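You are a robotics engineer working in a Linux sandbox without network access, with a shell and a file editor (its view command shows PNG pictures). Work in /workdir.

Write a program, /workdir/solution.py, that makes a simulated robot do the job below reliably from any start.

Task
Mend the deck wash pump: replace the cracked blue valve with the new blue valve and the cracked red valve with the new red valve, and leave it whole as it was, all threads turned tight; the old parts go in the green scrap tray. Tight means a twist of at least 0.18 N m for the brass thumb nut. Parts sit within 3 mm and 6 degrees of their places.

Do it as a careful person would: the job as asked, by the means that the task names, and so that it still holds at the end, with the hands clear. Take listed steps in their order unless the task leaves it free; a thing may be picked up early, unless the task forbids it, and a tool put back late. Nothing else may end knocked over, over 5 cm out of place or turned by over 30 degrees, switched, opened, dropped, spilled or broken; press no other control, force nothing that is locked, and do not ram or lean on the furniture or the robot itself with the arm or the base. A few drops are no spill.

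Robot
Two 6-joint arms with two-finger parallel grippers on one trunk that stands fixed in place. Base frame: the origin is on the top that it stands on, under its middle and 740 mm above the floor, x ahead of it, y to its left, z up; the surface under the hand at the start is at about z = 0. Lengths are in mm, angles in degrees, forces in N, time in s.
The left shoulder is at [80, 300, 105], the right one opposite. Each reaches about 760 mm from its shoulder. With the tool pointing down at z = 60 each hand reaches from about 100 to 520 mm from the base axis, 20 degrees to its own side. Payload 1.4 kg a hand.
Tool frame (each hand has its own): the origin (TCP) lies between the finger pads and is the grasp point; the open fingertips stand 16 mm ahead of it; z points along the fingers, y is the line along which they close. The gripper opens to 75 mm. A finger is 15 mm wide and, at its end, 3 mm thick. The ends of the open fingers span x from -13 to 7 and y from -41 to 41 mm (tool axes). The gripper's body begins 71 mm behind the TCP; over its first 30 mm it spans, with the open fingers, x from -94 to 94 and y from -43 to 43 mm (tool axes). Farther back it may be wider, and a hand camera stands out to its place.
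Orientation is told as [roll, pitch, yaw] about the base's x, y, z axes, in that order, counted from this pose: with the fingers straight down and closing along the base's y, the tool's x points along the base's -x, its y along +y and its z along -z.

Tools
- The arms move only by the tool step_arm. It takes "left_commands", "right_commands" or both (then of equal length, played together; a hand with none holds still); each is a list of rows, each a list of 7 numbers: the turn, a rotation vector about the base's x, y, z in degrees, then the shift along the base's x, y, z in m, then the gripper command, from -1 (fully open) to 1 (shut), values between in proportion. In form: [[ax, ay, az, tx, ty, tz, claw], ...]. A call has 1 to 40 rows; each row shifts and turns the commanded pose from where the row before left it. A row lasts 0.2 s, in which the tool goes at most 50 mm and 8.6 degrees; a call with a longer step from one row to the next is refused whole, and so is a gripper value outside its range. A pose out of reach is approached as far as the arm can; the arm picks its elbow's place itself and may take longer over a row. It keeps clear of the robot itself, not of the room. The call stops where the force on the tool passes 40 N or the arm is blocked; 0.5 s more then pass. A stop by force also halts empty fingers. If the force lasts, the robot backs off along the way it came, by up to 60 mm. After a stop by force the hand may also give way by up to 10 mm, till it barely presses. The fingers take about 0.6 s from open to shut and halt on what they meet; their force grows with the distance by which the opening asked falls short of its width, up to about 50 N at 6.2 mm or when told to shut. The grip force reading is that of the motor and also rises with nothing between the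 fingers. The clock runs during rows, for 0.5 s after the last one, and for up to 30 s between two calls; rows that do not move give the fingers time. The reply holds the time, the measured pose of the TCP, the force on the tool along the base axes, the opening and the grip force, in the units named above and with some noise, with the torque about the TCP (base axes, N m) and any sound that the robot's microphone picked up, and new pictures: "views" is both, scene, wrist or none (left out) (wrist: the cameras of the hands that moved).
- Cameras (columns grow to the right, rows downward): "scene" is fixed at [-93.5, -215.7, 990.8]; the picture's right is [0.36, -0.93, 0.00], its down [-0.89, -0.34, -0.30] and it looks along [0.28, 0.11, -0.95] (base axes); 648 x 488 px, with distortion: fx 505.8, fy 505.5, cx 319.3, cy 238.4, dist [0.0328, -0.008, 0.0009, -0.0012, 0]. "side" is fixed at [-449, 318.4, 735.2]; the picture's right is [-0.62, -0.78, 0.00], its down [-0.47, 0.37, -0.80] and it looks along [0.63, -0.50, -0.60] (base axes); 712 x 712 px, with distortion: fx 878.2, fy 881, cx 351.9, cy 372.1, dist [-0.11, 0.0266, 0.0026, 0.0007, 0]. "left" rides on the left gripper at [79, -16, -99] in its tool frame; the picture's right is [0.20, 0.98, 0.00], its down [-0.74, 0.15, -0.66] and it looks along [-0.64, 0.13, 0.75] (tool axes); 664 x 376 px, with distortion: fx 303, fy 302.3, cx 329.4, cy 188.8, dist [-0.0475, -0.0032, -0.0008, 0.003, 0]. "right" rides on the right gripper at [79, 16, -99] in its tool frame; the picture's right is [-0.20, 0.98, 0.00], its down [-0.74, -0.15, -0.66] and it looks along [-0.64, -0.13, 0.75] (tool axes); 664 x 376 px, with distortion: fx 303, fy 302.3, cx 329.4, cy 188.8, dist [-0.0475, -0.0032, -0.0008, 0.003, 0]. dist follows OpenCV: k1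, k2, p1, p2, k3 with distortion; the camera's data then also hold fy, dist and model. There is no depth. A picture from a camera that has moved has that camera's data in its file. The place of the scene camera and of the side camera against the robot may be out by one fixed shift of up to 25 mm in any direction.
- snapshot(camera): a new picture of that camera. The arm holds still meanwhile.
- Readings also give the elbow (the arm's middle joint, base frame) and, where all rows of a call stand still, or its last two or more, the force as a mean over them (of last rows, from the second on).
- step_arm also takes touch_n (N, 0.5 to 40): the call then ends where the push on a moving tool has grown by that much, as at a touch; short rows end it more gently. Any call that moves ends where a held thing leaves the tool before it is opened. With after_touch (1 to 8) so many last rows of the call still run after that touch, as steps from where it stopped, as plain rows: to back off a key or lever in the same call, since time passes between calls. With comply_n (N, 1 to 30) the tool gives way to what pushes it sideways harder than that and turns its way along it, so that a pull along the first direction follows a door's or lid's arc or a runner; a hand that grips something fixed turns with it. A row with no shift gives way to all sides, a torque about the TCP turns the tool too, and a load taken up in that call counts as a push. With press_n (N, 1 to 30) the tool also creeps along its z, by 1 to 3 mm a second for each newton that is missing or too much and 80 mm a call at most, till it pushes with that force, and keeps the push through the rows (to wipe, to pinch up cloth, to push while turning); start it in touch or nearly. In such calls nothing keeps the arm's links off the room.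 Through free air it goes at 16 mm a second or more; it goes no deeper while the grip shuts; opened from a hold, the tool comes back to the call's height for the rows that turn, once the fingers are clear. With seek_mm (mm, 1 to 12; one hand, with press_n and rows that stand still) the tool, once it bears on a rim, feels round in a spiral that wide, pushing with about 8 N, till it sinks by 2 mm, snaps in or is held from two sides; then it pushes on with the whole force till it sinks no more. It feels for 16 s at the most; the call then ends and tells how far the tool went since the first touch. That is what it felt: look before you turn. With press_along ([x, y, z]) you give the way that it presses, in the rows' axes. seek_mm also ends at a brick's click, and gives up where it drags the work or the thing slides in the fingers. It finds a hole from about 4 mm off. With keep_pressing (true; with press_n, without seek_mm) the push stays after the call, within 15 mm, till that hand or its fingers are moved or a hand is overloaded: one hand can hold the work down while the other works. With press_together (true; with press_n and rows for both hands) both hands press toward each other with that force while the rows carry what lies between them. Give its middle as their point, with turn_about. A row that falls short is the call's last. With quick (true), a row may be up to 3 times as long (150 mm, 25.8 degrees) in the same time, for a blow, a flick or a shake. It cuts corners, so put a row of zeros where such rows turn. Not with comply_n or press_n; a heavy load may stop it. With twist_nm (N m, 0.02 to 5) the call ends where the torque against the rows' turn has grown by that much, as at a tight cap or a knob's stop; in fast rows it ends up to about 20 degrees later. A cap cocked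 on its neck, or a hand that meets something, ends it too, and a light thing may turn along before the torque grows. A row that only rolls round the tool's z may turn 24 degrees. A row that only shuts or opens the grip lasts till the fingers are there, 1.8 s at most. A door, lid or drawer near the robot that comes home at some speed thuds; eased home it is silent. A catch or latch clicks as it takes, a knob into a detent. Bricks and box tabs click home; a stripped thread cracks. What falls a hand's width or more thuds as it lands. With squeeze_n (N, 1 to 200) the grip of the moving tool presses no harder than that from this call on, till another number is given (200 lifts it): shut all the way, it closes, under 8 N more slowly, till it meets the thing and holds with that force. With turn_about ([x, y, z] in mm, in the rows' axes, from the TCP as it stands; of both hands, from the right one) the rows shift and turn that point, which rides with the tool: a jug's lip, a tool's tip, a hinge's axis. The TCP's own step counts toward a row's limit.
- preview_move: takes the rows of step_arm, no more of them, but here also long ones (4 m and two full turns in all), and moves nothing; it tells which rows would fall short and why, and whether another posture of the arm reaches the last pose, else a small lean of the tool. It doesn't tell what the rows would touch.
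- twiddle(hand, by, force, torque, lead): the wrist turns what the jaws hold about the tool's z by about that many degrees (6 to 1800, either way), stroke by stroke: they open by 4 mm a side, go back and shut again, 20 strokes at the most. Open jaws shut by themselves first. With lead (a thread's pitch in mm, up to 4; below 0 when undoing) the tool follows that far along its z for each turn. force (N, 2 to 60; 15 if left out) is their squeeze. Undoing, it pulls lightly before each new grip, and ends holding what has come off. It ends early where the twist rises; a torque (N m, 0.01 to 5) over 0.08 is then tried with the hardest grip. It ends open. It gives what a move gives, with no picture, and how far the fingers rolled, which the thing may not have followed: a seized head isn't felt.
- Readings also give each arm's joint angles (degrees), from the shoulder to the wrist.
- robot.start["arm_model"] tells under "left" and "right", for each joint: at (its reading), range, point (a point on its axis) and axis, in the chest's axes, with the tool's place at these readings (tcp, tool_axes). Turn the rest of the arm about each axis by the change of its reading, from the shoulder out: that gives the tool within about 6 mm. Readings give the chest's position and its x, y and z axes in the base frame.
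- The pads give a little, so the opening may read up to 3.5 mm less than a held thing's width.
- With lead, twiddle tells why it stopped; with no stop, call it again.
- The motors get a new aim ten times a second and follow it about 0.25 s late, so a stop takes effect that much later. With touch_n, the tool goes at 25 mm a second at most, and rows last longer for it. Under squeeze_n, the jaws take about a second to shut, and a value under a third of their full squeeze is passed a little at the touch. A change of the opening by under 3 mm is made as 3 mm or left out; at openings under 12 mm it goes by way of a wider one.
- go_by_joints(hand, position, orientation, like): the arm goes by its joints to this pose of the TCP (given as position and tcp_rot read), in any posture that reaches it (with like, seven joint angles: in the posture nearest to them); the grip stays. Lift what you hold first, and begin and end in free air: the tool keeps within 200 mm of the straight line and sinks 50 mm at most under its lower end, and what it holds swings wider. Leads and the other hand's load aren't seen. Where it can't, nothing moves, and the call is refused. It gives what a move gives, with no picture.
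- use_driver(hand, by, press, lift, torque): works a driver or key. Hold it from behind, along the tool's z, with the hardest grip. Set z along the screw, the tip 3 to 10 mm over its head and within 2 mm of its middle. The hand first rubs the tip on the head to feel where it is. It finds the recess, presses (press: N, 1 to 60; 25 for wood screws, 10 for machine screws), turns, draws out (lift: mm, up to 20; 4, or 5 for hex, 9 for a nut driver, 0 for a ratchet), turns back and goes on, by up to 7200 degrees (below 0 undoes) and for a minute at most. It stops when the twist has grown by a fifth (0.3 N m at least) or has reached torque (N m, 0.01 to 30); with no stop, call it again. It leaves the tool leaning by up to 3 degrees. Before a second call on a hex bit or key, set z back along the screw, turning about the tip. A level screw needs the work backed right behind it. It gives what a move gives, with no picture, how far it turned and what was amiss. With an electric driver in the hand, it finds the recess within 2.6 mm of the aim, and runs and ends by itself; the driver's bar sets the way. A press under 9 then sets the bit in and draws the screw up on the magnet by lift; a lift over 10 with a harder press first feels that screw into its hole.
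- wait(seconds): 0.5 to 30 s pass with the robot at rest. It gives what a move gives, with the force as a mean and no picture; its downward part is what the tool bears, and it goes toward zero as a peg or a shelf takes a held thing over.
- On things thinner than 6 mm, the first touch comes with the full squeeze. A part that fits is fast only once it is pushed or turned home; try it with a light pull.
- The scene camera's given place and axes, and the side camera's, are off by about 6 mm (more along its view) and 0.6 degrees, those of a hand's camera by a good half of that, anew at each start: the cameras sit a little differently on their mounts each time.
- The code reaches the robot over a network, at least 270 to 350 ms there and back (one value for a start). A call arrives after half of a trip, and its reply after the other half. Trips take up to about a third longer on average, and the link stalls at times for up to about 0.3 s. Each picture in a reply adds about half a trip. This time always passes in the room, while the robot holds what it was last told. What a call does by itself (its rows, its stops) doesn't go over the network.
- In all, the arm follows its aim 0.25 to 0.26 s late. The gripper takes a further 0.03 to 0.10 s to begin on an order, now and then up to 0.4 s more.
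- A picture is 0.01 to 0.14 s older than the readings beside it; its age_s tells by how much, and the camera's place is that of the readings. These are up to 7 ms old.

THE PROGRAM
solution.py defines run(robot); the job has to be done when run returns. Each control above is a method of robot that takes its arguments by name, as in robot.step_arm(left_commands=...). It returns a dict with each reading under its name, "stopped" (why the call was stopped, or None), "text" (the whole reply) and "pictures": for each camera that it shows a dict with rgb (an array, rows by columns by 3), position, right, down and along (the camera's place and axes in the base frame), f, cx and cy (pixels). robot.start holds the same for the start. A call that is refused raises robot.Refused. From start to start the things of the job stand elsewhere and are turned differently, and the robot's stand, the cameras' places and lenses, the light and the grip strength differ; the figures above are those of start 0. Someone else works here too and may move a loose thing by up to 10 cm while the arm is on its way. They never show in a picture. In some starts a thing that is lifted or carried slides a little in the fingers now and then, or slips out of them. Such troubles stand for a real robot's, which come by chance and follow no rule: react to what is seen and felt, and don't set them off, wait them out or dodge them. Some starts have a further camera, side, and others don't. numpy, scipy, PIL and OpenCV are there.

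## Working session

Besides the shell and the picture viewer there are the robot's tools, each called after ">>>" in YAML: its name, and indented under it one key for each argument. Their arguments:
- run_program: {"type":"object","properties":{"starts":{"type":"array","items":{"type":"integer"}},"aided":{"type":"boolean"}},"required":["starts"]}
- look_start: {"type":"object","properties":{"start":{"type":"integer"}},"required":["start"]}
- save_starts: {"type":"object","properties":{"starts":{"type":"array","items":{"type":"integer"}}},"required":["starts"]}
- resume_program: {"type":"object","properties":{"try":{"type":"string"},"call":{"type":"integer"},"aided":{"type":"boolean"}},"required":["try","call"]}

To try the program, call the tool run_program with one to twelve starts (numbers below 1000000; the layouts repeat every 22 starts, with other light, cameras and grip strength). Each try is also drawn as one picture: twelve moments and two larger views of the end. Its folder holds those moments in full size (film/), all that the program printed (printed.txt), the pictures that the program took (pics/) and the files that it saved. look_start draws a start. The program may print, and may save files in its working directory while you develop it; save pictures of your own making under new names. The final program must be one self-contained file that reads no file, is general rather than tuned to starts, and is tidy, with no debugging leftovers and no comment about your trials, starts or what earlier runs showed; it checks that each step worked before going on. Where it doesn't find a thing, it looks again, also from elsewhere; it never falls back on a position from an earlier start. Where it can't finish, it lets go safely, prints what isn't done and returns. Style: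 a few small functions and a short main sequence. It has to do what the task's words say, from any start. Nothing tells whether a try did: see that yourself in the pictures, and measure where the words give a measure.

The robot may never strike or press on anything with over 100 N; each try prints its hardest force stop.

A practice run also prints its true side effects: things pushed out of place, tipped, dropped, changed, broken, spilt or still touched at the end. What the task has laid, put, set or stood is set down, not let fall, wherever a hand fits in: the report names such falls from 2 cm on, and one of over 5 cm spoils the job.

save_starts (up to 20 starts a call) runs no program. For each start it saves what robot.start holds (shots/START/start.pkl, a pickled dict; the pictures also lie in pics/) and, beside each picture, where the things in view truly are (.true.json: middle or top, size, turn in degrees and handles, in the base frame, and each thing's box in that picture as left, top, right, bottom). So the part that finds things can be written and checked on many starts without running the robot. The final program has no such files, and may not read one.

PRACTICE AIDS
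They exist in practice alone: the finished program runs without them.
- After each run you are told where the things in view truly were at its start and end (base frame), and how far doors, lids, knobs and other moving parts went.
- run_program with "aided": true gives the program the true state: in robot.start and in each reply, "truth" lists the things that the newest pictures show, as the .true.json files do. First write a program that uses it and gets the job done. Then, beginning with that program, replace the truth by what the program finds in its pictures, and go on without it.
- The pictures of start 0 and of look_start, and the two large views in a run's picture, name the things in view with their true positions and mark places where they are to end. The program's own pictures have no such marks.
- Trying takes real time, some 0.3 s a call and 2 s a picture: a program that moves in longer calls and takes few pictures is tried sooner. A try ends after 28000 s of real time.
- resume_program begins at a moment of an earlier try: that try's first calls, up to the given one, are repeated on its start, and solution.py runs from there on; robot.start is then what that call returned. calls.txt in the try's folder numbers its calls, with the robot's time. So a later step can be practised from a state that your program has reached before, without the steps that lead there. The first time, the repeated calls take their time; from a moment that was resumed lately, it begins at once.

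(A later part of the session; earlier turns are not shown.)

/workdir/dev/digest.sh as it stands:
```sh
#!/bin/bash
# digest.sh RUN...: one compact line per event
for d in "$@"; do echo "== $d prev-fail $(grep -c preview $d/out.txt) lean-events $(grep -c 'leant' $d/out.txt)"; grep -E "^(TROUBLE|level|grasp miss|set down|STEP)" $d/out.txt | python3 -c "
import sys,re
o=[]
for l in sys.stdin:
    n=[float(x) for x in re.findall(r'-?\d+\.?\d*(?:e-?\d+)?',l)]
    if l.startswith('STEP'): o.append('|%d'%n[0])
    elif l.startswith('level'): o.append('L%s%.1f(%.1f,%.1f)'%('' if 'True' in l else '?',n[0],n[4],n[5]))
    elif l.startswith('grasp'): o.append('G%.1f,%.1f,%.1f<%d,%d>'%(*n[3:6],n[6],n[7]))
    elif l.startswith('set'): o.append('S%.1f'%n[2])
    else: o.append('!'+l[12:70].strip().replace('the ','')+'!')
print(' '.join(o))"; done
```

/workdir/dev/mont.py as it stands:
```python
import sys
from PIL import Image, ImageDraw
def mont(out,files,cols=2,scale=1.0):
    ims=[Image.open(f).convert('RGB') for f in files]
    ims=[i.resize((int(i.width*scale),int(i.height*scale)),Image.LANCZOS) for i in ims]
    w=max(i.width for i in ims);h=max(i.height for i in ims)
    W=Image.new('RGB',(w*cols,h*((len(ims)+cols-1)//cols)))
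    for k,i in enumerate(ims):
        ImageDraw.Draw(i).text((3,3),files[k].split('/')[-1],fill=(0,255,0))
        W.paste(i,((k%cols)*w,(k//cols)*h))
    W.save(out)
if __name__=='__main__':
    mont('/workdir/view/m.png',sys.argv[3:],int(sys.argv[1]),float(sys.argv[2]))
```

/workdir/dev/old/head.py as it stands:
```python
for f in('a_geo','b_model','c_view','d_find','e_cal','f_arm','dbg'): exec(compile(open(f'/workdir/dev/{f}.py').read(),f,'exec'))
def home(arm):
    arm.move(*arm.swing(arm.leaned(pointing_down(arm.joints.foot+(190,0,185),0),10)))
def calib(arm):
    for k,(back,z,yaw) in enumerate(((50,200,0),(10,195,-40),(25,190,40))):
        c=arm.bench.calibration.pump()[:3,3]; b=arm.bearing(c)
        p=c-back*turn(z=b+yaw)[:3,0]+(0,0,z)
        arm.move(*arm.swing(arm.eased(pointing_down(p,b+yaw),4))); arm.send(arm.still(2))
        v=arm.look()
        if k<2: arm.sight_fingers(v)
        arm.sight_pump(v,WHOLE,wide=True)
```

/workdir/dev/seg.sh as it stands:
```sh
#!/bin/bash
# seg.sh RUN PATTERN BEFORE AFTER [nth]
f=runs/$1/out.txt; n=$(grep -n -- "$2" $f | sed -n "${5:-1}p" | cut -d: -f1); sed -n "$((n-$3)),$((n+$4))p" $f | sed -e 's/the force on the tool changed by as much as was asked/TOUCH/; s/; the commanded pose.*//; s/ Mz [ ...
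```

```bash
cd /workdir && bash dev/digest.sh runs/029_*
```

```text
== runs/029_start19 prev-fail 4 lean-events 0
|0 |1 |2 S-1.2 |3 S-2.7 |4 L?0.7(0.4,0.5) G0.5,-0.5,0.4<12,0> S-2.2 |5 L?1.8(0.8,0.8) G-0.1,0.1,-0.4<12,0> S2.5 |6 L-0.4(0.9,-0.0) G0.2,0.3,-0.7<0,0> |7 L?2.1(-1.3,-0.1) G-0.3,-0.2,0.4<12,0> S3.8 |8 L-0.6(0.5,0.1) G-0.4,0.5,-1.1<-24,-7> |9 L?2.5(-0.5,-0.1) G0.7,0.4,0.3<12,0> |10 L0.6(-1.2,-0.7) G-0.1,-0.1,-0.7<0,0> |11 L0.8(-0.2,-0.5) G-0.3,-0.7,-0.4<0,0> |12
== runs/029_start50 prev-fail 0 lean-events 0
|0 |1 |2 S-3.0 |3 !thumb nut has left fingers! L1.4(0.2,-0.2) G-0.6,-0.5,-1.8<0,0> S0.1 |4 L?2.6(-0.9,0.6) G0.6,-0.5,1.0<12,0> S-3.0 |5 L?1.9(-1.4,-0.5) G-0.2,0.7,0.9<12,0> S2.0 |6 L-0.9(1.0,-0.1) G0.0,-0.3,-0.1<12,0> |7 L?1.3(0.6,-0.2) G-0.0,-0.1,0.7<12,0> S1.7 |8 L-0.3(-0.3,0.6) G-0.6,-0.5,-0.3<0,0> |9 L?1.9(-1.1,-1.2) G-1.0,-0.2,0.5<12,0> |10 L1.1(-0.1,0.6) G-0.5,0.2,-0.3<0,0> |11 L2.1(0.0,0.4) G-0.7,0.5,-0.5<0,0> !thumb nut has left fingers! L1.9(0.7,0.5) G0.1,-0.5,-0.2<0,0> |12
== runs/029_start55 prev-fail 0 lean-events 0
|0 |1 |2 S-5.8 |3 S-5.6 |4 L?1.7(0.2,0.0) G0.1,0.7,-0.6<12,0> S-2.4 |5 L?1.8(-0.3,-0.1) G0.1,0.1,-0.2<12,0> S0.1 |6 L3.4(1.0,-0.1) G-1.2,0.6,0.2<-24,0> |7 L?2.5(0.8,-0.1) G0.8,-0.2,-0.9<12,0> S-0.3 |8 !new red valve is not where it was! L0.2(0.2,0.3) G-0.4,-0.5,-0.2<0,0> |9 L?2.2(-0.7,-0.8) G0.5,0.5,0.1<12,0> |10 L1.4(0.7,-0.5) G-0.2,0.4,-0.4<0,0> |11 L1.9(1.0,-0.3) G-0.9,0.2,-1.0<0,0> |12
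== runs/029_start57 prev-fail 86 lean-events 0
|0 |1 |2 S-4.8 |3 S-3.3 |4 L?2.3(-0.6,-0.4) G0.1,0.8,-0.1<24,0> S-1.8 |5 L?1.7(0.4,-0.1) G-0.7,-0.5,-0.0<12,0> S7.5 |6 L1.3(0.1,0.1) G-1.2,0.1,-0.6<-12,0> !new blue valve has left fingers! !new blue valve is not where it was! !new blue valve is not where it was! !new blue valve is not where it was! !new blue valve is not where it was! L2.9(-0.1,0.5) G-0.8,-1.0,-0.5<-12,0> |7 L?2.3(0.1,0.1) G0.5,0.0,0.1<12,0> S6.6 |8 L0.9(0.5,2.0) G-0.2,0.3,-0.6<0,8> !new red valve has left fingers! L6.3(-0.3,1.0) G-1.4,0.1,-0.3<24,0> !fingers missed new red valve! !right hand finds no way in for new red valve! !left hand finds no way in for new red valve! !right hand finds no way in for new red valve! !left hand finds no way in for new red valve! !right hand finds no way in for new red valve! !left hand finds no way in for new red valve! !right hand finds no way in for new red valve! !left hand finds no way in for new red valve! !right hand finds no way in for new red valve! !left hand finds no way in for new red valve!
== runs/029_start74 prev-fail 4 lean-events 0
|0 |1 |2 S-3.2 |3 S-4.2 |4 L?2.0(-0.3,0.5) G0.1,0.6,0.0<12,0> S-3.2 |5 L?2.5(-0.4,1.3) G0.7,0.9,-0.9<12,0> S1.8 |6 !new blue valve is not where it was! !new blue valve is not where it was! !new blue valve is not where it was! !new blue valve is not where it was! L5.1(2.0,0.2) G-1.4,0.2,-0.6<-34,7> |7 L?2.7(-0.9,-0.6) G-0.6,0.1,0.6<12,0> S3.3 |8 L0.3(-0.7,1.8) G-0.6,-0.4,-0.2<0,8> |9 L?2.1(-0.4,0.4) G0.4,0.2,0.4<12,0> |10 L3.2(-1.3,1.7) G-0.7,-0.5,-0.6<0,0> |11 L2.0(-0.6,-0.8) G-0.9,-0.3,-0.2<0,0> |12
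== runs/029_start78 prev-fail 2 lean-events 0
|0 |1 |2 S-3.6 |3 S-1.7 |4 L?1.1(0.2,-0.1) G-1.2,-0.3,-1.1<12,0> S-1.3 |5 L?2.7(0.2,0.7) G0.7,0.1,0.7<12,0> S0.5 |6 L1.3(-0.2,0.3) G-0.9,-0.2,-0.7<0,0> |7 L?1.4(0.5,-0.7) G0.2,0.1,0.2<12,0> S7.0 |8 L-0.8(0.1,-0.5) G-1.5,-0.0,-0.3<-12,-8> |9 L?2.0(0.6,-0.0) G0.8,0.7,0.7<12,0> |10 L2.1(0.7,-0.4) G-0.5,0.2,-0.4<0,0> |11 L3.1(0.4,-0.1) G-0.4,0.1,-0.5<0,0> |12
== runs/029_start81 prev-fail 15 lean-events 0
|0 |1 |2 S-1.8 |3 S-1.8 |4 L?0.9(1.0,0.0) G-0.1,-0.2,-0.1<12,0> S-2.2 |5 L?1.4(0.1,-0.0) G-0.7,0.6,0.5<12,0> S2.7 |6 !e is no room for this grasp on new blue valve! L2.2(0.1,-0.1) G0.1,0.0,-0.6<-34,7> !new blue valve has left fingers! L3.2(-0.1,0.4) G-0.2,0.3,-0.2<-34,0> S1.8 L-1.2(1.2,-0.8) G0.6,0.3,-0.9<12,0> |7 L?1.0(0.3,0.1) G-0.7,-0.8,-0.0<12,0> S4.3 |8 L-0.6(0.3,0.4) G-0.1,-0.6,0.0<-12,0> |9 L?2.2(0.7,0.4) G0.3,0.3,0.0<12,0> |10 L0.7(0.2,0.5) G-1.2,0.1,-0.1<0,0> |11 L4.4(0.3,-0.3) G0.6,-0.0,-0.0<0,0> |12
== runs/029_start87 prev-fail 0 lean-events 0
|0 |1 |2 S-3.8 |3 S-4.4 |4 L?-0.7(1.7,-0.5) G-0.7,0.1,-0.1<12,0> S-2.5 |5 L?2.5(0.3,0.7) G0.8,0.6,0.3<12,0> S3.2 |6 L0.5(0.9,0.5) G0.2,0.9,0.5<-12,0> |7 L?1.3(1.0,0.6) G1.1,0.9,0.2<12,0> S4.2 |8 L-0.2(-0.7,1.1) G-0.6,-0.3,-0.2<0,8> |9 L?0.4(-0.1,0.4) G0.3,0.1,1.5<12,0> |10 L2.0(-0.1,0.2) G-0.6,0.8,-0.0<0,0> |11 L1.9(-0.7,0.1) G1.0,-0.8,-0.8<0,0> !thumb nut has left fingers! L1.1(0.0,-0.2) G0.1,-0.8,-1.1<0,0> |12
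```

```bash
cd /workdir && f() { W=140 bash dev/seg.sh "$@" | grep -v "preview" ; }; f 029_start57 "left the fingers" 7 0; echo; f 029_start57 "left the fingers" 8 0 2 ; echo; f 029_start81 "left the fingers" 7 0
```

```text
  #208 step r 3  t456.4 p[46.4, -160.1, 34.4] F[-0.1, 0.3, -0.2] w20.8 
[d052 #209] new blue valve 0.39 36 col 0.78 t0 d [ 0.03 -1.19 -0.13] true [49.0, -169.0, 13.0] y-68 t0 err [-1.1  2.   2.7]
  #210 step r 3 {'touch_n': 8} t458.6 p[46.6, -160.9, 34.1] F[0.1, 0.4, -0.3] w20.8 
grasp miss [-0.29 -0.08  0.33 -1.17  0.07 -0.57] lean [-12.  -0.] lift 75
  #211 step r 1 {'squeeze_n': 30} t460.1 p[46.6, -161.9, 34.1] F[0.0, -0.2, 0.6] w12.5 
  #212 step r 10  t461.8 p[47.0, -161.4, 74.2] F[0.4, 0.0, -0.7] w0.0 stopped in row 6 (right hand): the held thing left the tool
  #213 wait r 0 {'seconds': 1} t463.6 p[47.1, -161.4, 74.1] F[0.4, 0.1, -0.1] w0.0 
TROUBLE the new blue valve has left the fingers

[d115 #387] new red valve 0.45 40 col 0.93 t0 d [ 0.08  0.97 -0.19] true [40.0, -68.0, 13.0] y-121 t0 err [-2.2  5.7  2.8]
  #388 step r 2 {'touch_n': 8} t780.2 p[41.9, -66.1, 37.5] F[0.5, 0.8, 1.2] w20.8 
grasp miss [-0.06 -0.16  0.21 -0.18  0.27 -0.61] lean [-0.  8.] lift 135
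  #389 step r 1 {'squeeze_n': 30} t781.6 p[41.4, -67.2, 37.4] F[-0.7, -0.2, 3.0] w12.8 
  #390 step r 19  t786.4 p[41.1, -67.1, 169.4] F[0.2, -0.6, -1.3] w12.8 
[d116 #391] new red valve 0.43 23 col 0.94 t8 d [-0.26 -0.33  0.68] true [37.0, -66.0, 145.0] y-120 t7 err [-0.4  5.8  3.5]
  #393 step r 23  t790.7 p[102.7, -75.4, 188.6] F[-0.3, 0.1, -1.2] w0.0 heard: thud | stopped in row 11 (right hand): the held thing left th
  #394 wait r 0 {'seconds': 1} t792.5 p[102.5, -75.4, 188.5] F[0.0, 1.2, 0.7] w0.0 
TROUBLE the new red valve has left the fingers

  #229 step r 4 {'touch_n': 8} t508.9 p[117.8, -241.3, 30.6] F[1.0, -0.3, 0.1] w20.0 
grasp miss [-0.09 -0.26  0.2   0.06  0.   -0.64] lean [-34.   7.] lift 30
  #230 step r 1 {'squeeze_n': 30} t510.2 p[117.8, -240.8, 30.6] F[-0.7, -0.6, 0.0] w12.7 
  #231 step r 5  t511.4 p[116.7, -241.5, 37.8] F[0.0, -0.6, -1.1] w12.7 right hand out of reach: row 2 (row 2: the arm would meet the robot'
[d052 #232] new blue valve 0.31 18 col 0.96 t7 d [-0.48  0.81 -8.33] true [114.0, -248.0, 20.0] y-93 t0 err [-4.  -4.  -3.1]
  #234 step r 28  t514.6 p[178.8, -230.8, 88.4] F[-0.8, 0.5, -0.6] w0.3 stopped in row 4 (right hand): the held thing left the tool
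  #235 wait r 0 {'seconds': 1} t516.5 p[178.8, -230.6, 88.4] F[-0.4, -0.3, -0.2] w0.3 
TROUBLE the new blue valve has left the fingers
```

```bash
cd /workdir && f() { W=140 bash dev/seg.sh "$@" | grep -v "preview" ; }; f 029_start57 "fingers missed" 32 0 | grep -v " 0.00 0 \|step r 2 " | cut -c1-132
```

```text
[d119 #400] new red valve 0.20 10 col 0.73 t0 d [3.58 1.26 0.  ] true [32.0, -75.0, 10.0] y9 t110 err [4.4 7.7 2.5]
[d120 #400] new red valve 0.22 8 col 0.82 t90 d [ 15.01 -10.1    0.  ] true [32.0, -75.0, 10.0] y9 t110 err [1.5 8.7 1.7]
[d121 #400] new red valve 0.40 14 col 0.87 t110 d [13.82 -9.03 -0.  ] true [32.0, -75.0, 10.0] y9 t110 err [0.5 8.9 0.8]
[d122 #400] new red valve 0.29 10 col 0.74 t180 d [-1.94 -4.9  -0.  ] true [32.0, -75.0, 10.0] y9 t110 err [-1.1  1.6  1.7]
  #402 step r 16  t810.5 p[38.2, -85.7, 152.6] F[-0.3, -0.1, 0.4] w45.1 
  #403 step r 8 {'touch_n': 10} t814.8 p[36.3, -83.0, 71.4] F[0.3, -0.5, 1.2] w45.1 
[d123 #405] new red valve 0.38 14 col 0.00 t0 d [6.34 6.98 0.  ] true [32.0, -75.0, 10.0] y9 t110 err [133.   22.6  92.5]
[d124 #405] new red valve 0.14 12 col 0.86 t0 d [-0.39  4.14  0.  ] true [32.0, -75.0, 10.0] y9 t110 err [-2.5  8.3  2.5]
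[d125 #405] new red valve 0.25 16 col 0.82 t90 d [13.38 -3.81  0.  ] true [32.0, -75.0, 10.0] y9 t110 err [-3.9 12.6  1.7]
[d126 #405] new red valve 0.26 13 col 0.88 t110 d [14.79 -6.51  0.  ] true [32.0, -75.0, 10.0] y9 t110 err [-4.2  8.2  0.8]
[d127 #405] new red valve 0.23 16 col 0.79 t180 d [ 1.96 -6.21 -0.  ] true [32.0, -75.0, 10.0] y9 t110 err [-0.1 -2.   1.7]
[d128 #405] new red valve 0.54 29 col 0.92 t110 d [ 0.03 -3.29  3.5 ] true [32.0, -75.0, 10.0] y9 t110 err [-2.5  5.6  4.3]
  #407 step r 4 {'touch_n': 10} t821.1 p[33.2, -85.9, 43.0] F[-0.2, -0.4, 0.6] w45.1 
[d130 #408] new red valve 0.11 10 col 0.87 t0 d [-1.04  5.07  0.  ] true [32.0, -75.0, 10.0] y9 t110 err [-4.5 10.5  2.5]
[d131 #408] new red valve 0.21 13 col 0.91 t90 d [13.23 -5.86  0.  ] true [32.0, -75.0, 10.0] y9 t110 err [-4.6 11.9  1.7]
[d132 #408] new red valve 0.33 20 col 0.85 t110 d [16.8  -6.05  0.  ] true [32.0, -75.0, 10.0] y9 t110 err [-6.7  7.7  0.8]
[d133 #408] new red valve 0.23 17 col 0.72 t180 d [ 2.54 -8.81 -0.  ] true [32.0, -75.0, 10.0] y9 t110 err [-0.9 -3.4  1.7]
[d134 #408] new red valve 0.29 17 col 0.90 t110 d [-0.09 -1.14  1.31] true [32.0, -75.0, 10.0] y9 t110 err [-6.4  6.9  2.1]
  #413 step r 13 {'touch_n': 6} t829.9 p[29.1, -84.8, 23.5] F[0.0, 0.3, -0.1] w45.1 stopped in row 9 (right hand): TOUCH
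level True 6.296106357013038 [-0.03  0.    0.09 -0.28  1.04 -2.39]
  #414 step r 3  t831.3 p[30.4, -82.5, 27.7] F[-0.2, -0.3, -1.1] w45.1 
[d135 #415] new red valve 0.35 21 col 0.85 t110 d [ 0.4  -7.64 -0.66] true [32.0, -75.0, 10.0] y9 t110 err [-4.4  0.5  7.7]
  #416 step r 5 {'touch_n': 8} t833.9 p[31.2, -89.2, 27.5] F[1.2, 1.0, -0.1] w45.1 
grasp miss [ 0.26  0.11  0.09 -1.39  0.13 -0.26] lean [24. -0.] lift 135
  #417 step r 1 {'squeeze_n': 25} t836.9 p[31.6, -90.2, 27.3] F[-0.3, 0.3, 0.2] w0.0 
  #418 step r 1  t838.3 p[31.6, -90.2, 27.3] F[-0.9, -0.5, -0.6] w43.8 
TROUBLE the fingers missed the new red valve
```

```bash
cd /workdir && python dev/mont.py 2 0.5 runs/029_start57/dbg/d{128,134,135,052}.jpg
```

```text
(no output)
```

View /workdir/view/m.png

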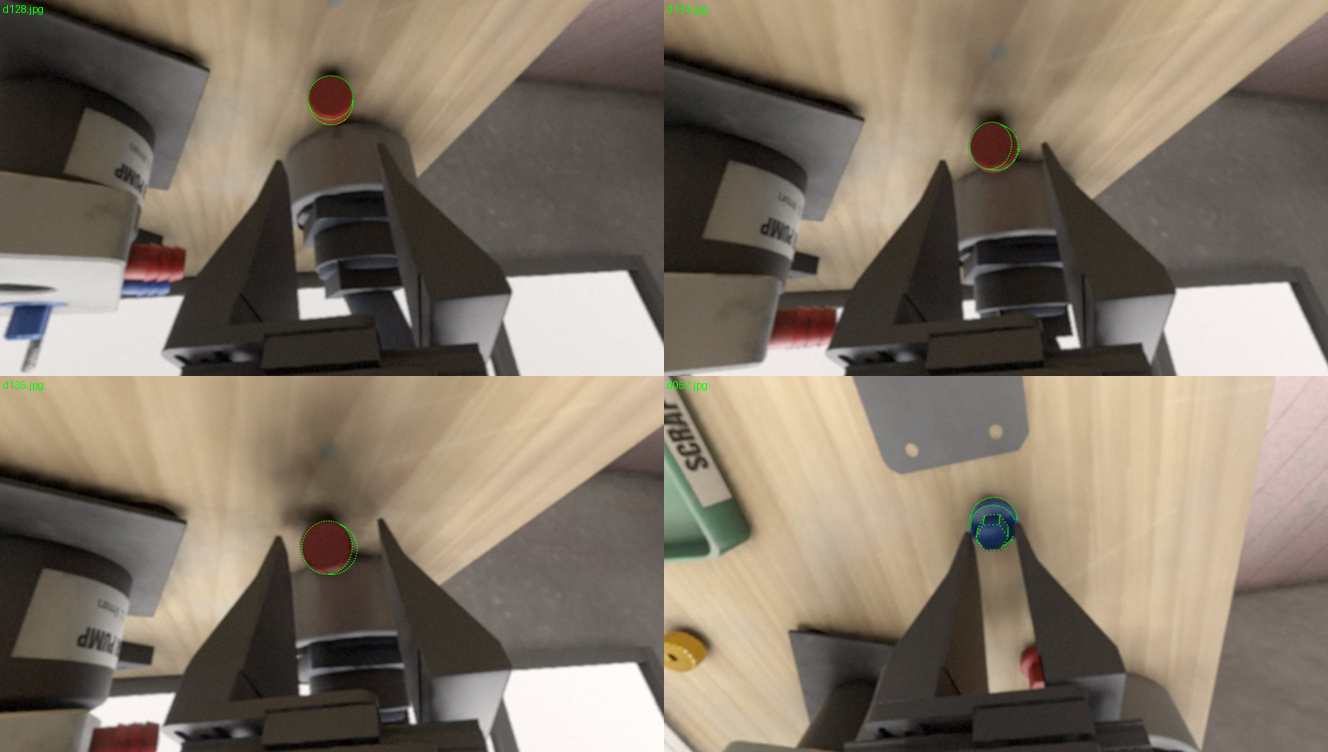

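```bash
cd /workdir; wc -l dev/*.py | tail -30; cat solution.py; cat dev/head.py; cat dev/digest.sh; cat dev/seg.sh
```

```text
    12 dev/t_plate.py
    23 dev/t_pole.py
    43 dev/t_pool.py
    12 dev/t_prev.py
    10 dev/t_prev10.py
    23 dev/t_prev2.py
    22 dev/t_prev3.py
    39 dev/t_prev4.py
    15 dev/t_prev5.py
    19 dev/t_prev6.py
    15 dev/t_prev7.py
    15 dev/t_prev8.py
    17 dev/t_prev9.py
    10 dev/t_scene.py
    29 dev/t_shape.py
    52 dev/t_smoke.py
     9 dev/t_track.py
    25 dev/t_two.py
    25 dev/t_valve.py
    26 dev/t_wide.py
     7 dev/t_x.py
    12 dev/t_zoom.py
     9 dev/tab.py
     7 dev/top.py
     7 dev/tri0.py
    24 dev/x_bound.py
    27 dev/x_carve.py
    54 dev/x_nut.py
    18 dev/x_prev.py
  4947 total
exec(open('/workdir/dev/head.py').read())
def run(robot):
    dev_run(robot)
for f in('a_geo','b_model','c_view','d_find','e_cal','f_arm','g_bench','h_job','dbg'): exec(compile(open(f'/workdir/dev/{f}.py').read(),f,'exec'))
#!/bin/bash
# digest.sh RUN...: one compact line per event
for d in "$@"; do echo "== $d prev-fail $(grep -c preview $d/out.txt) lean-events $(grep -c 'leant' $d/out.txt)"; grep -E "^(TROUBLE|level|grasp miss|set down|STEP)" $d/out.txt | python3 -c "
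import sys,re
o=[]
for l in sys.stdin:
    n=[float(x) for x in re.findall(r'-?\d+\.?\d*(?:e-?\d+)?',l)]
    if l.startswith('STEP'): o.append('|%d'%n[0])
    elif l.startswith('level'): o.append('L%s%.1f(%.1f,%.1f)'%('' if 'True' in l else '?',n[0],n[4],n[5]))
    elif l.startswith('grasp'): o.append('G%.1f,%.1f,%.1f<%d,%d>'%(*n[3:6],n[6],n[7]))
    elif l.startswith('set'): o.append('S%.1f'%n[2])
    else: o.append('!'+l[12:70].strip().replace('the ','')+'!')
print(' '.join(o))"; done
#!/bin/bash
# seg.sh RUN PATTERN BEFORE AFTER [nth]
f=runs/$1/out.txt; n=$(grep -n -- "$2" $f | sed -n "${5:-1}p" | cut -d: -f1); sed -n "$((n-$3)),$((n+$4))p" $f | sed -e 's/the force on the tool changed by as much as was asked/TOUCH/; s/; the commanded pose.*//; s/ Mz [-0-9.]*//; s/, approached as far as the arm can//' | cut -c1-${W:-170}
```

```bash
cd /workdir; cat dev/g_bench.py
```

```text
# ---------------------------------------------------------------- keeping track of the things

# A grip: the height of its middle on the thing, those of the fingertips and of the face under them over the ground,
# widths (mm) and force (N).
Grip = namedtuple("Grip", "middle tips ledge width opening squeeze")
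# A kind: its distinct yaws, the tilts at which it can lie, the heights over its home at which it can rest,
# the height over its home at which it enters, and its grips when it stands and when it has toppled.
Kind = namedtuple("Kind", "shape bulk height yaws tilts perches entry grips", defaults=((), (), 0, ()))
NUT_KIND = Kind(NUT, NUT, NUT_HEIGHT, (0,), (45, 90, 180), (5.7,), 7,
                (Grip(10.6, 2.5, 0, 27, 42, 25), Grip(10.6, 2.5, 0, 27, 46, 25)))
VALVE_KIND = Kind(VALVE, VALVE, 25, (0, -15, 15, 30), (90, 110, 180), (0,), 10,
                  (Grip(20, 14.5, 12, 12.4, 21, 30), Grip(6, 2.5, 0, 24, 44, 25)))
HEAD_KIND = Kind(HEAD, HEAD, 40, range(-90, 90, 15), (), (0, 15, 29), 29, (Grip(33, 25, 22, 33, 52, 45),))
TRAY_KIND = Kind(TRAY, TRAY_WALLS, 25, range(-90, 90, 15))


class Thing:
    """A loose thing, with its pose on what carries it: the pump, the tray, a hand, or the table (None)."""

    def __init__(self, name, kind, colour, carrier=None, home=None):
        self.__dict__.update(kind._asdict())
        self.name, self.colour, self.carrier, self.home = name, colour, carrier, home
        self.local = home if carrier else None
        self.last = self.grip = self.taken = None
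        self.tried = []

    @property
    def pose(self):
        if self.carrier is None:
            return self.local
        return None if self.carrier.pose is None else self.carrier.pose @ self.local

    @property
    def middle(self):
        return apply(self.pose, self.height / 2 * UP)

    @property
    def toppled(self):
        return tilt(self.pose) > 25

    @property
    def at_home(self):
        miss = (self.local - self.home)[:3, 3] if isinstance(self.carrier, Pump) else np.full(3, np.inf)
        return norm(miss[:2]) < 3 and abs(miss[2]) < 3.5

    def laid(self, angle):
        """Its pose when it rests on the ground at this tilt, with its middle over the origin."""
        pose = turn(y=angle) @ shift(z=-self.height / 2)
        return shift(z=-apply(pose, self.shape.skin)[:, 2].min() if angle else self.height / 2) @ pose

    def put(self, pose, carrier=None):
        self.carrier, self.local = carrier, pose if carrier is None else inv(carrier.pose) @ pose

    def lose(self):
        self.last, self.carrier, self.local = self.pose, None, None
        return self.name


class Pump:
    name, bulk, carrier = "pump", OPEN_PUMP, None

    def __init__(self, calibration):
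        self.calibration = calibration

    @property
    def pose(self):
        return self.calibration.pump()

    def doubt(self, millimetres):
        self.calibration.move_pump(self.pose, millimetres)


class Bench:
    """The robot and all that it knows of the things before it."""

    def __init__(self, robot):
        self.robot, self.reply = robot, dict(robot.start)
        chest = np.array(self.reply["chest position"])
        self.calibration = Calibration({s: Joints(self.reply["arm_model"][s], chest) for s in ("right", "left")})
        self.right, self.left = self.arms = Arm(self, "right"), Arm(self, "left")
        self.pump, self.tray = Pump(self.calibration), Thing("scrap tray", TRAY_KIND, "green")
        self.head = Thing("pump head", HEAD_KIND, "grey", self.pump, shift(z=BODY_TOP))
        self.nuts = [Thing("thumb nut", NUT_KIND, "brass", self.pump, shift(x, 0, HEAD_TOP)) for x in ENDS]
        self.old = [Thing(f"cracked {colour} valve", VALVE_KIND, colour, self.pump, shift(x, 0, SEAT_FLOOR))
                    for colour, x in (("blue", -SEAT_X), ("red", SEAT_X))]
        self.new = [Thing(f"new {valve.colour} valve", VALVE_KIND, valve.colour, home=valve.home) for valve in self.old]
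        self.leaflet = Thing("leaflet", Kind(LEAFLET, LEAFLET, 262, ()), "white")
        self.things = [self.leaflet, self.tray, self.head, *self.nuts, *self.old, *self.new]
        self.bare = np.zeros(len(TABLE), bool)

    def call(self, tool, **arguments):
        try:
            reply = getattr(self.robot, tool)(**arguments)
        except self.robot.Refused as refusal:
            for arm in self.arms:
                arm.goal = arm.told
            raise Trouble(f"the robot refused a call ({refusal})") from refusal
        self.reply.update(reply)
        return reply

    def known(self, *but):
        return [thing for thing in self.things if thing not in but and thing.pose is not None]

    def scenery(self, *but):
        """The solids and poses of all things whose place is known."""
        return [(thing.bulk, thing.pose) for thing in [self.pump] * (self.pump not in but) + self.known(*but)]

    def shelves(self):
        """The level faces onto which a small thing can fall: their pose and half sizes, and whether it is the tray."""
        faces = [(self.pump, 8.6, (69, 52)), (self.pump, BODY_TOP, (74, 34)), (self.head, 22, (74, 28)), (self.tray, TRAY_FLOOR, (50, 40))]
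        return [(thing.pose @ shift(z=z), half, thing is self.tray) for thing, z, half in faces if thing.pose is not None]

    def pump_as_it_stands(self):
        """The pump's shape, and the things that are part of it."""
        if not self.head.at_home:
            return OPEN_PUMP, []
        if all(nut.carrier is self.pump and nut.local[2, 3] < HEAD_TOP + 0.5 for nut in self.nuts):
            return WHOLE_PUMP, [self.head, *self.nuts, *self.old, *self.new]
        return CLOSED_PUMP, [self.head]


# ---------------------------------------------------------------- looking

def aim(arm, view):
    view.camera = arm.bench.calibration.camera(arm.side, arm.angles, view.told)
    view.blockers = [(fingers(round(arm.reading("grip_width"))), arm.pose), (POLE, np.eye(4))]
    return view


def snapshot(arm):
    return aim(arm, View(arm.bench.call("snapshot", camera=arm.side)["pictures"][arm.side]))


def sight_fingers(arm, view):
    """Learn from the open fingers how the camera sits on the hand."""
    calibration, (shape, tool) = arm.bench.calibration, view.blockers.pop(0)
    fit = search(view, shape, [tool], spread(0.3, 0.3, 0.3, 3, 3, 3), 22, tries=1)
    if fit.share > 0.45:
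        calibration.add(lambda values: inv(view.told @ from_twist(calibration.errors(arm.side, values)[12:])) @ arm.told,
                        inv(view.camera) @ fit.pose, inv(fit.information) + spread(0.2, 0.2, 0.2, 0.4, 0.2, 0.4))
    DEBUG(view, f"fingers {fit.share:.2f}")
    aim(arm, view)


def sight_pump(arm, view, wide=False):
    """The pump's fit in this picture, which also refines the calibration; None if it isn't seen."""
    def predict(values):
        return inv(calibration.camera(arm.side, arm.angles, view.told, values)) @ calibration.pump(values)

    bench, calibration = arm.bench, arm.bench.calibration
    shape, parts = bench.pump_as_it_stands()
    others, (covariance, play) = bench.scenery(bench.pump, *parts), calibration.expect(predict, arm.pose)
    if wide:
        fit = hunt(view, shape, bench.pump.pose, covariance, others)
    else:
        fit = search(view, shape, [bench.pump.pose], 2 * covariance + spread(0, 0, 0.3, 1, 1, 0), 12, others)
    DEBUG(view, f"pump {arm.side} {fit.share:.2f} {fit.amount:.0f} {to_twist(inv(arm.pose) @ bench.pump.pose @ inv(fit.pose) @ arm.pose)}", (shape, fit.pose), *others)
    if fit.share < (0.4 if wide else 0.3) or fit.merit() < (14 if wide else 9):
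        return None
    seen = inv(view.camera) @ fit.pose
    calibration.add(predict, seen, inv(fit.information + 1e-4 * np.eye(6)) + play)
    aim(arm, view)
    return view.camera @ seen


def see_pump(arm, view):
    """The pump's pose as seen in this picture; if it is not there, it is looked for anew."""
    seen = sight_pump(arm, view)
    if seen is None:
        arm.rise(25)
        arm.bench.pump.doubt(35)
        calibrate(arm, 2)
        raise Trouble("the pump is not where it was")
    return seen


def fit_thing(view, thing, guesses, freedom, doubt, others):
    """The thing's fit within about so many millimetres of the guesses; None unless its edges and its colour agree."""
    def agreement(fit):
        return view.overlap(thing.shape, fit.pose, thing.colour, others)

    radius = int(doubt * view.lens[0, 0] / norm(guesses[0][:3, 3] - view.camera[:3, 3])) + 2
    fit = search(view, thing.shape, guesses, freedom, radius, others, tries=min(len(guesses), 24), upright=True,
                 judge=lambda fit: np.sqrt(fit.merit()) * agreement(fit) ** 2)
    overlap = agreement(fit)
    DEBUG(view, f"{thing.name} {fit.share:.2f} {fit.amount:.0f} col {overlap:.2f} t{tilt(fit.pose):.0f} d {(fit.pose - guesses[0])[:3, 3]}", (thing.shape, fit.pose), *others, thing=thing, pose=fit.pose)
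    good = np.all(np.greater((fit.share, fit.amount, overlap), (0.33, 25, 0.65) if thing.shape is HEAD else (0.18, 6, 0.45)))
    fit.share *= overlap
    return fit if good else None


def on_level(thing, doubt, level_doubt=0.02):
    """The freedom of a thing that rests on a level face."""
    return spread(0.02, 0.02, 8, doubt, doubt, 2 if thing.shape is HEAD else level_doubt)


def sight(arm, view, thing, level_doubt=2.5):
    """Whether the thing is seen about where it was thought to stand; its pose is brought up to date."""
    doubts = (4, 0.02) if thing.carrier is arm.bench.pump else (10, level_doubt)
    guesses = [thing.pose @ turn(z=yaw) for yaw in (thing.yaws if thing.shape is VALVE else [0])]
    fit = fit_thing(view, thing, guesses, on_level(thing, *doubts), doubts[0], arm.bench.scenery(thing))
    if fit:
        thing.put(fit.pose, thing.carrier)
    return fit is not None


def sight_load(arm, view):
    """Bring up to date how the load lies between the fingers, where it may have slid down."""
    thing = arm.load
    if thing.shape is HEAD:
        fit = fit_thing(view, thing, [thing.pose], spread(2, 2, 3, 2, 2, 3), 4, arm.bench.scenery(thing))
    else:
        guesses = [shift(z=-slide) @ arm.pose @ thing.taken for slide in (0, 4, 8)]
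        fit = fit_thing(view, thing, guesses, spread(0.02, 0.02, 0.02, 0.5, 0.5, 1), 0, arm.bench.scenery(thing))
    if fit:
        thing.put(fit.pose, arm)


def candidates(bench, view, thing):
    """Where the thing may be, going by this picture: what would carry it, guesses at its pose, and their doubt."""
    others = bench.scenery(thing)
    rests = [[turn(z=yaw) for yaw in thing.yaws]]
    if thing.last is not None:
        rests += [[turn(z=yaw) @ thing.laid(angle) for yaw in (range(0, 360, 20) if angle < 180 else [0])] for angle in thing.tilts]
        yield bench.pump, [bench.pump.pose @ thing.home @ shift(z=z) @ turn(z=yaw) for z in thing.perches
                           for yaw in (thing.yaws if thing.shape is VALVE else [0])] if thing.perches else [], 2
    if thing.shape is HEAD:
        offsets = itertools.product(range(-80, 81, 40), repeat=2)
        yield None, [shift(*thing.last[:2, 3] + offset) @ turn(z=yaw_of(thing.last)) @ pose for offset in offsets for pose in rests[0]], 25
        return
    size = np.ptp(thing.shape.skin[:, :2], axis=0).prod()
    for shelf, half, in_tray in [(np.eye(4), None, False)] + bench.shelves() * (thing is not bench.tray):
        for place, area in view.blobs(thing.colour, shelf[2, 3] + thing.height / 2):
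            near = norm(TABLE[:, :2] - place[:2], axis=1) < np.sqrt(size) + 15
            on_it = bench.bare[near].sum() > 0.2 * near.sum() if half is None else np.all(np.abs(apply(inv(shelf), place)[:2]) < half)
            if 0.15 * size < area < 3 * size and on_it and view.sees(place[None], others, 3)[0]:
                for poses in rests:
                    yield bench.tray if in_tray else None, shift(*place[:2], shelf[2, 3]) @ poses, np.sqrt(size) / 4


def discover(arm, view, thing):
    """Whether the thing is seen anywhere in this picture, and for the most part."""
    bench, found = arm.bench, []
    for carrier, guesses, doubt in candidates(bench, view, thing):
        fit = len(guesses) and fit_thing(view, thing, guesses, on_level(thing, min(2 * doubt, 10)), doubt, bench.scenery(thing))
        if fit and view.sees(apply(fit.pose, thing.shape.skin)).mean() > 0.7:
            middle = apply(fit.pose, thing.height / 2 * UP)
            if all(norm(other.middle - middle) > 15 for other in bench.known(thing) if other.shape is thing.shape):
                as_before = thing.last is not None and abs(tilt(fit.pose) - tilt(thing.last)) < 10
                found.append((fit.share + 0.03 * (carrier is bench.pump) + 0.03 * as_before, fit.pose, carrier))
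    if found:
        thing.put(*max(found, key=lambda entry: entry[0])[1:])
    return bool(found)


def look_at(arm, thing, view):
    """See that the thing still stands where it did, or where it has gone."""
    if thing.carrier is arm.bench.pump:
        see_pump(arm, view)
    doubtful = thing.last is not None and thing.tilts and thing.carrier is not arm.bench.pump
    if not doubtful and sight(arm, view, thing):
        return
    place = thing.pose, thing.carrier
    thing.lose()
    if discover(arm, view, thing):
        sight(arm, view, thing)
        return
    thing.put(*place)
    if thing.toppled or not sight(arm, view, thing):
        raise Trouble(f"the {thing.lose()} is not where it was")


def scan(arm, weights):
    """Pictures of the table, each from where the most of its weighted places that are still unseen show."""
    if not arm.load:
        arm.grip(OPEN)
    view = snapshot(arm)
    mount, (hand, _), scenery = inv(arm.pose) @ view.camera, view.blockers[0], arm.bench.scenery(arm.load) + [(POLE, np.eye(4))]
    postures = np.array([arm.TUCKED + (bearing, *stretch, 0, roll) for bearing in range(-90, 151, 20)
                         for stretch in ((0, 0, 0), (18, -14, 0)) for roll in (-95, -50, 0, 50, 95)])
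    postures = postures[arm.gaps(postures).min(1) > 15]
    shown = []
    for tool in arm.joints.bent(postures, arm.errors):
        view.camera, view.blockers = tool @ mount, []
        near = (weights > 0) & (norm(TABLE - view.camera[:3, 3], axis=1) < 400) & view.sees(TABLE, border=30)
        near[near] = view.sees(TABLE[near], [(hand, tool), *scenery], 5)
        shown.append(near)
    shown, weights = np.array(shown), weights.copy()
    for _ in range(10):
        best = np.argmax(shown @ weights - 1e-3 * norm(postures - arm.angles, axis=1))
        if arm.travel(postures[best]):
            view = snapshot(arm)
            note_bare_table(arm.bench, view)
            yield view
            weights[shown[best]] *= 0.2
        shown[best] = False


def note_bare_table(bench, view):
    """Mark which places show nothing but the table's own colour."""
    seen = view.sees(TABLE, bench.scenery(), 3) & (norm(TABLE - view.camera[:3, 3], axis=1) < 430)
    if seen.sum() > 100:
        bench.bare[seen] = view.sample(view.table_mask(TABLE[seen]), TABLE[seen])
        DEBUG(view, "bare", marks=(TABLE[seen], bench.bare[seen]))


def locate(arm, *things):
    """Look over the table until the place of each of these things is known."""
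    missing = [thing for thing in things if thing.pose is None]
    if missing:
        near = (arm.bench.pump.pose if missing[0].last is None else missing[0].last)[:3, 3] * (1, 1, 0)
        for view in scan(arm, np.exp(-norm(TABLE - near, axis=1) / 110) * (norm(TABLE - arm.joints.foot, axis=1) < 400)):
            missing = [thing for thing in missing if not discover(arm, view, thing)]
            if not missing:
                return
        raise OutOfReach(f"the {missing[0].name} is nowhere to be seen")


def free_spots(arm, thing):
    """Some places in easy reach with bare table all round them; small things leave those by the pump to the head."""
    bench, foot, radius = arm.bench, arm.joints.foot, 92 if thing.shape is HEAD else 55
    reach = norm(TABLE - foot, axis=1)
    costs = 2 * np.abs(reach - 240) + (norm(TABLE - bench.pump.pose[:3, 3], axis=1) if thing.shape is HEAD else np.abs(TABLE - foot)[:, 1])
    spots = [TABLE[k] for k in np.argsort(costs) if 170 < reach[k] < 340 and TABLE[k, 0] > 100 and abs(TABLE[k, 1]) < 345]
    views, free = scan(arm, ((reach > 100) & (reach < 370) & (TABLE[:, 0] > 90)) * 1.0), []
    taken = np.any([np.min(shape.gaps(apply(inv(pose), TABLE[:, None] + UP * 10)), 0) < 10 for shape, pose in bench.scenery(thing)], 0)
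    while True:
        for spot in spots:
            disc = norm(TABLE - spot, axis=1) < radius
            if bench.bare[disc].mean() > 0.95 and not taken[disc].any() and all(norm(spot - other) > 25 for other in free):
                free.append(spot)
        if free:
            return free[:6]
        if next(views, None) is None:
            raise Trouble("there is no free place on the table")


def get_bearings(first):
    """Find the pump and the leaflet from afar, then learn from close by how each arm and its camera are truly set."""
    bench = first.bench
    for outward in (0, 60, 30):
        for arm in bench.arms:
            arm.tuck(outward)
        cameras = [camera for camera in ("scene", "side") if camera in bench.robot.start["pictures"]]
        views = [View(bench.call("snapshot", camera=camera)["pictures"][camera]) for camera in cameras]
        fit, view = max(zip(map(find_pump, views), views), key=lambda pair: pair[0].merit())
        if fit.share > 0.3:
            break
    else:
        raise Trouble("the pump is nowhere to be seen")
    bench.calibration.move_pump(fit.pose, 18)
    bench.leaflet.put(find_leaflet(view))
    for arm in (first.other, first):
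        calibrate(arm, 3)
        arm.tuck()
    bench.leaflet.put(shift(*(bench.pump.pose - fit.pose)[:2, 3]) @ bench.leaflet.pose)
    log("leaflet", to_twist(bench.leaflet.pose))


def calibrate(arm, wanted):
    """Look at the pump from several sides, until it has been made out in so many pictures."""
    sightings = 0
    for back, height, roll in [(40, 205, 0), (15, 195, -45), (25, 195, 45)] * 3:
        middle = arm.bench.pump.pose[:3, 3]
        yaw = arm.bearing(middle) + roll
        outward = turn(z=yaw)[:3, 0]
        if arm.travel(arm.solve([arm.eased(pointing_down(middle - back * outward + height * UP, yaw), 4)])[0]):
            view = snapshot(arm)
            if arm.opening == OPEN:
                sight_fingers(arm, view)
            sightings += sight_pump(arm, view, wide=sightings < 2) is not None
        if sightings == wanted:
            return
    raise Trouble(f"the {arm.side} hand's camera does not make out the pump")
```

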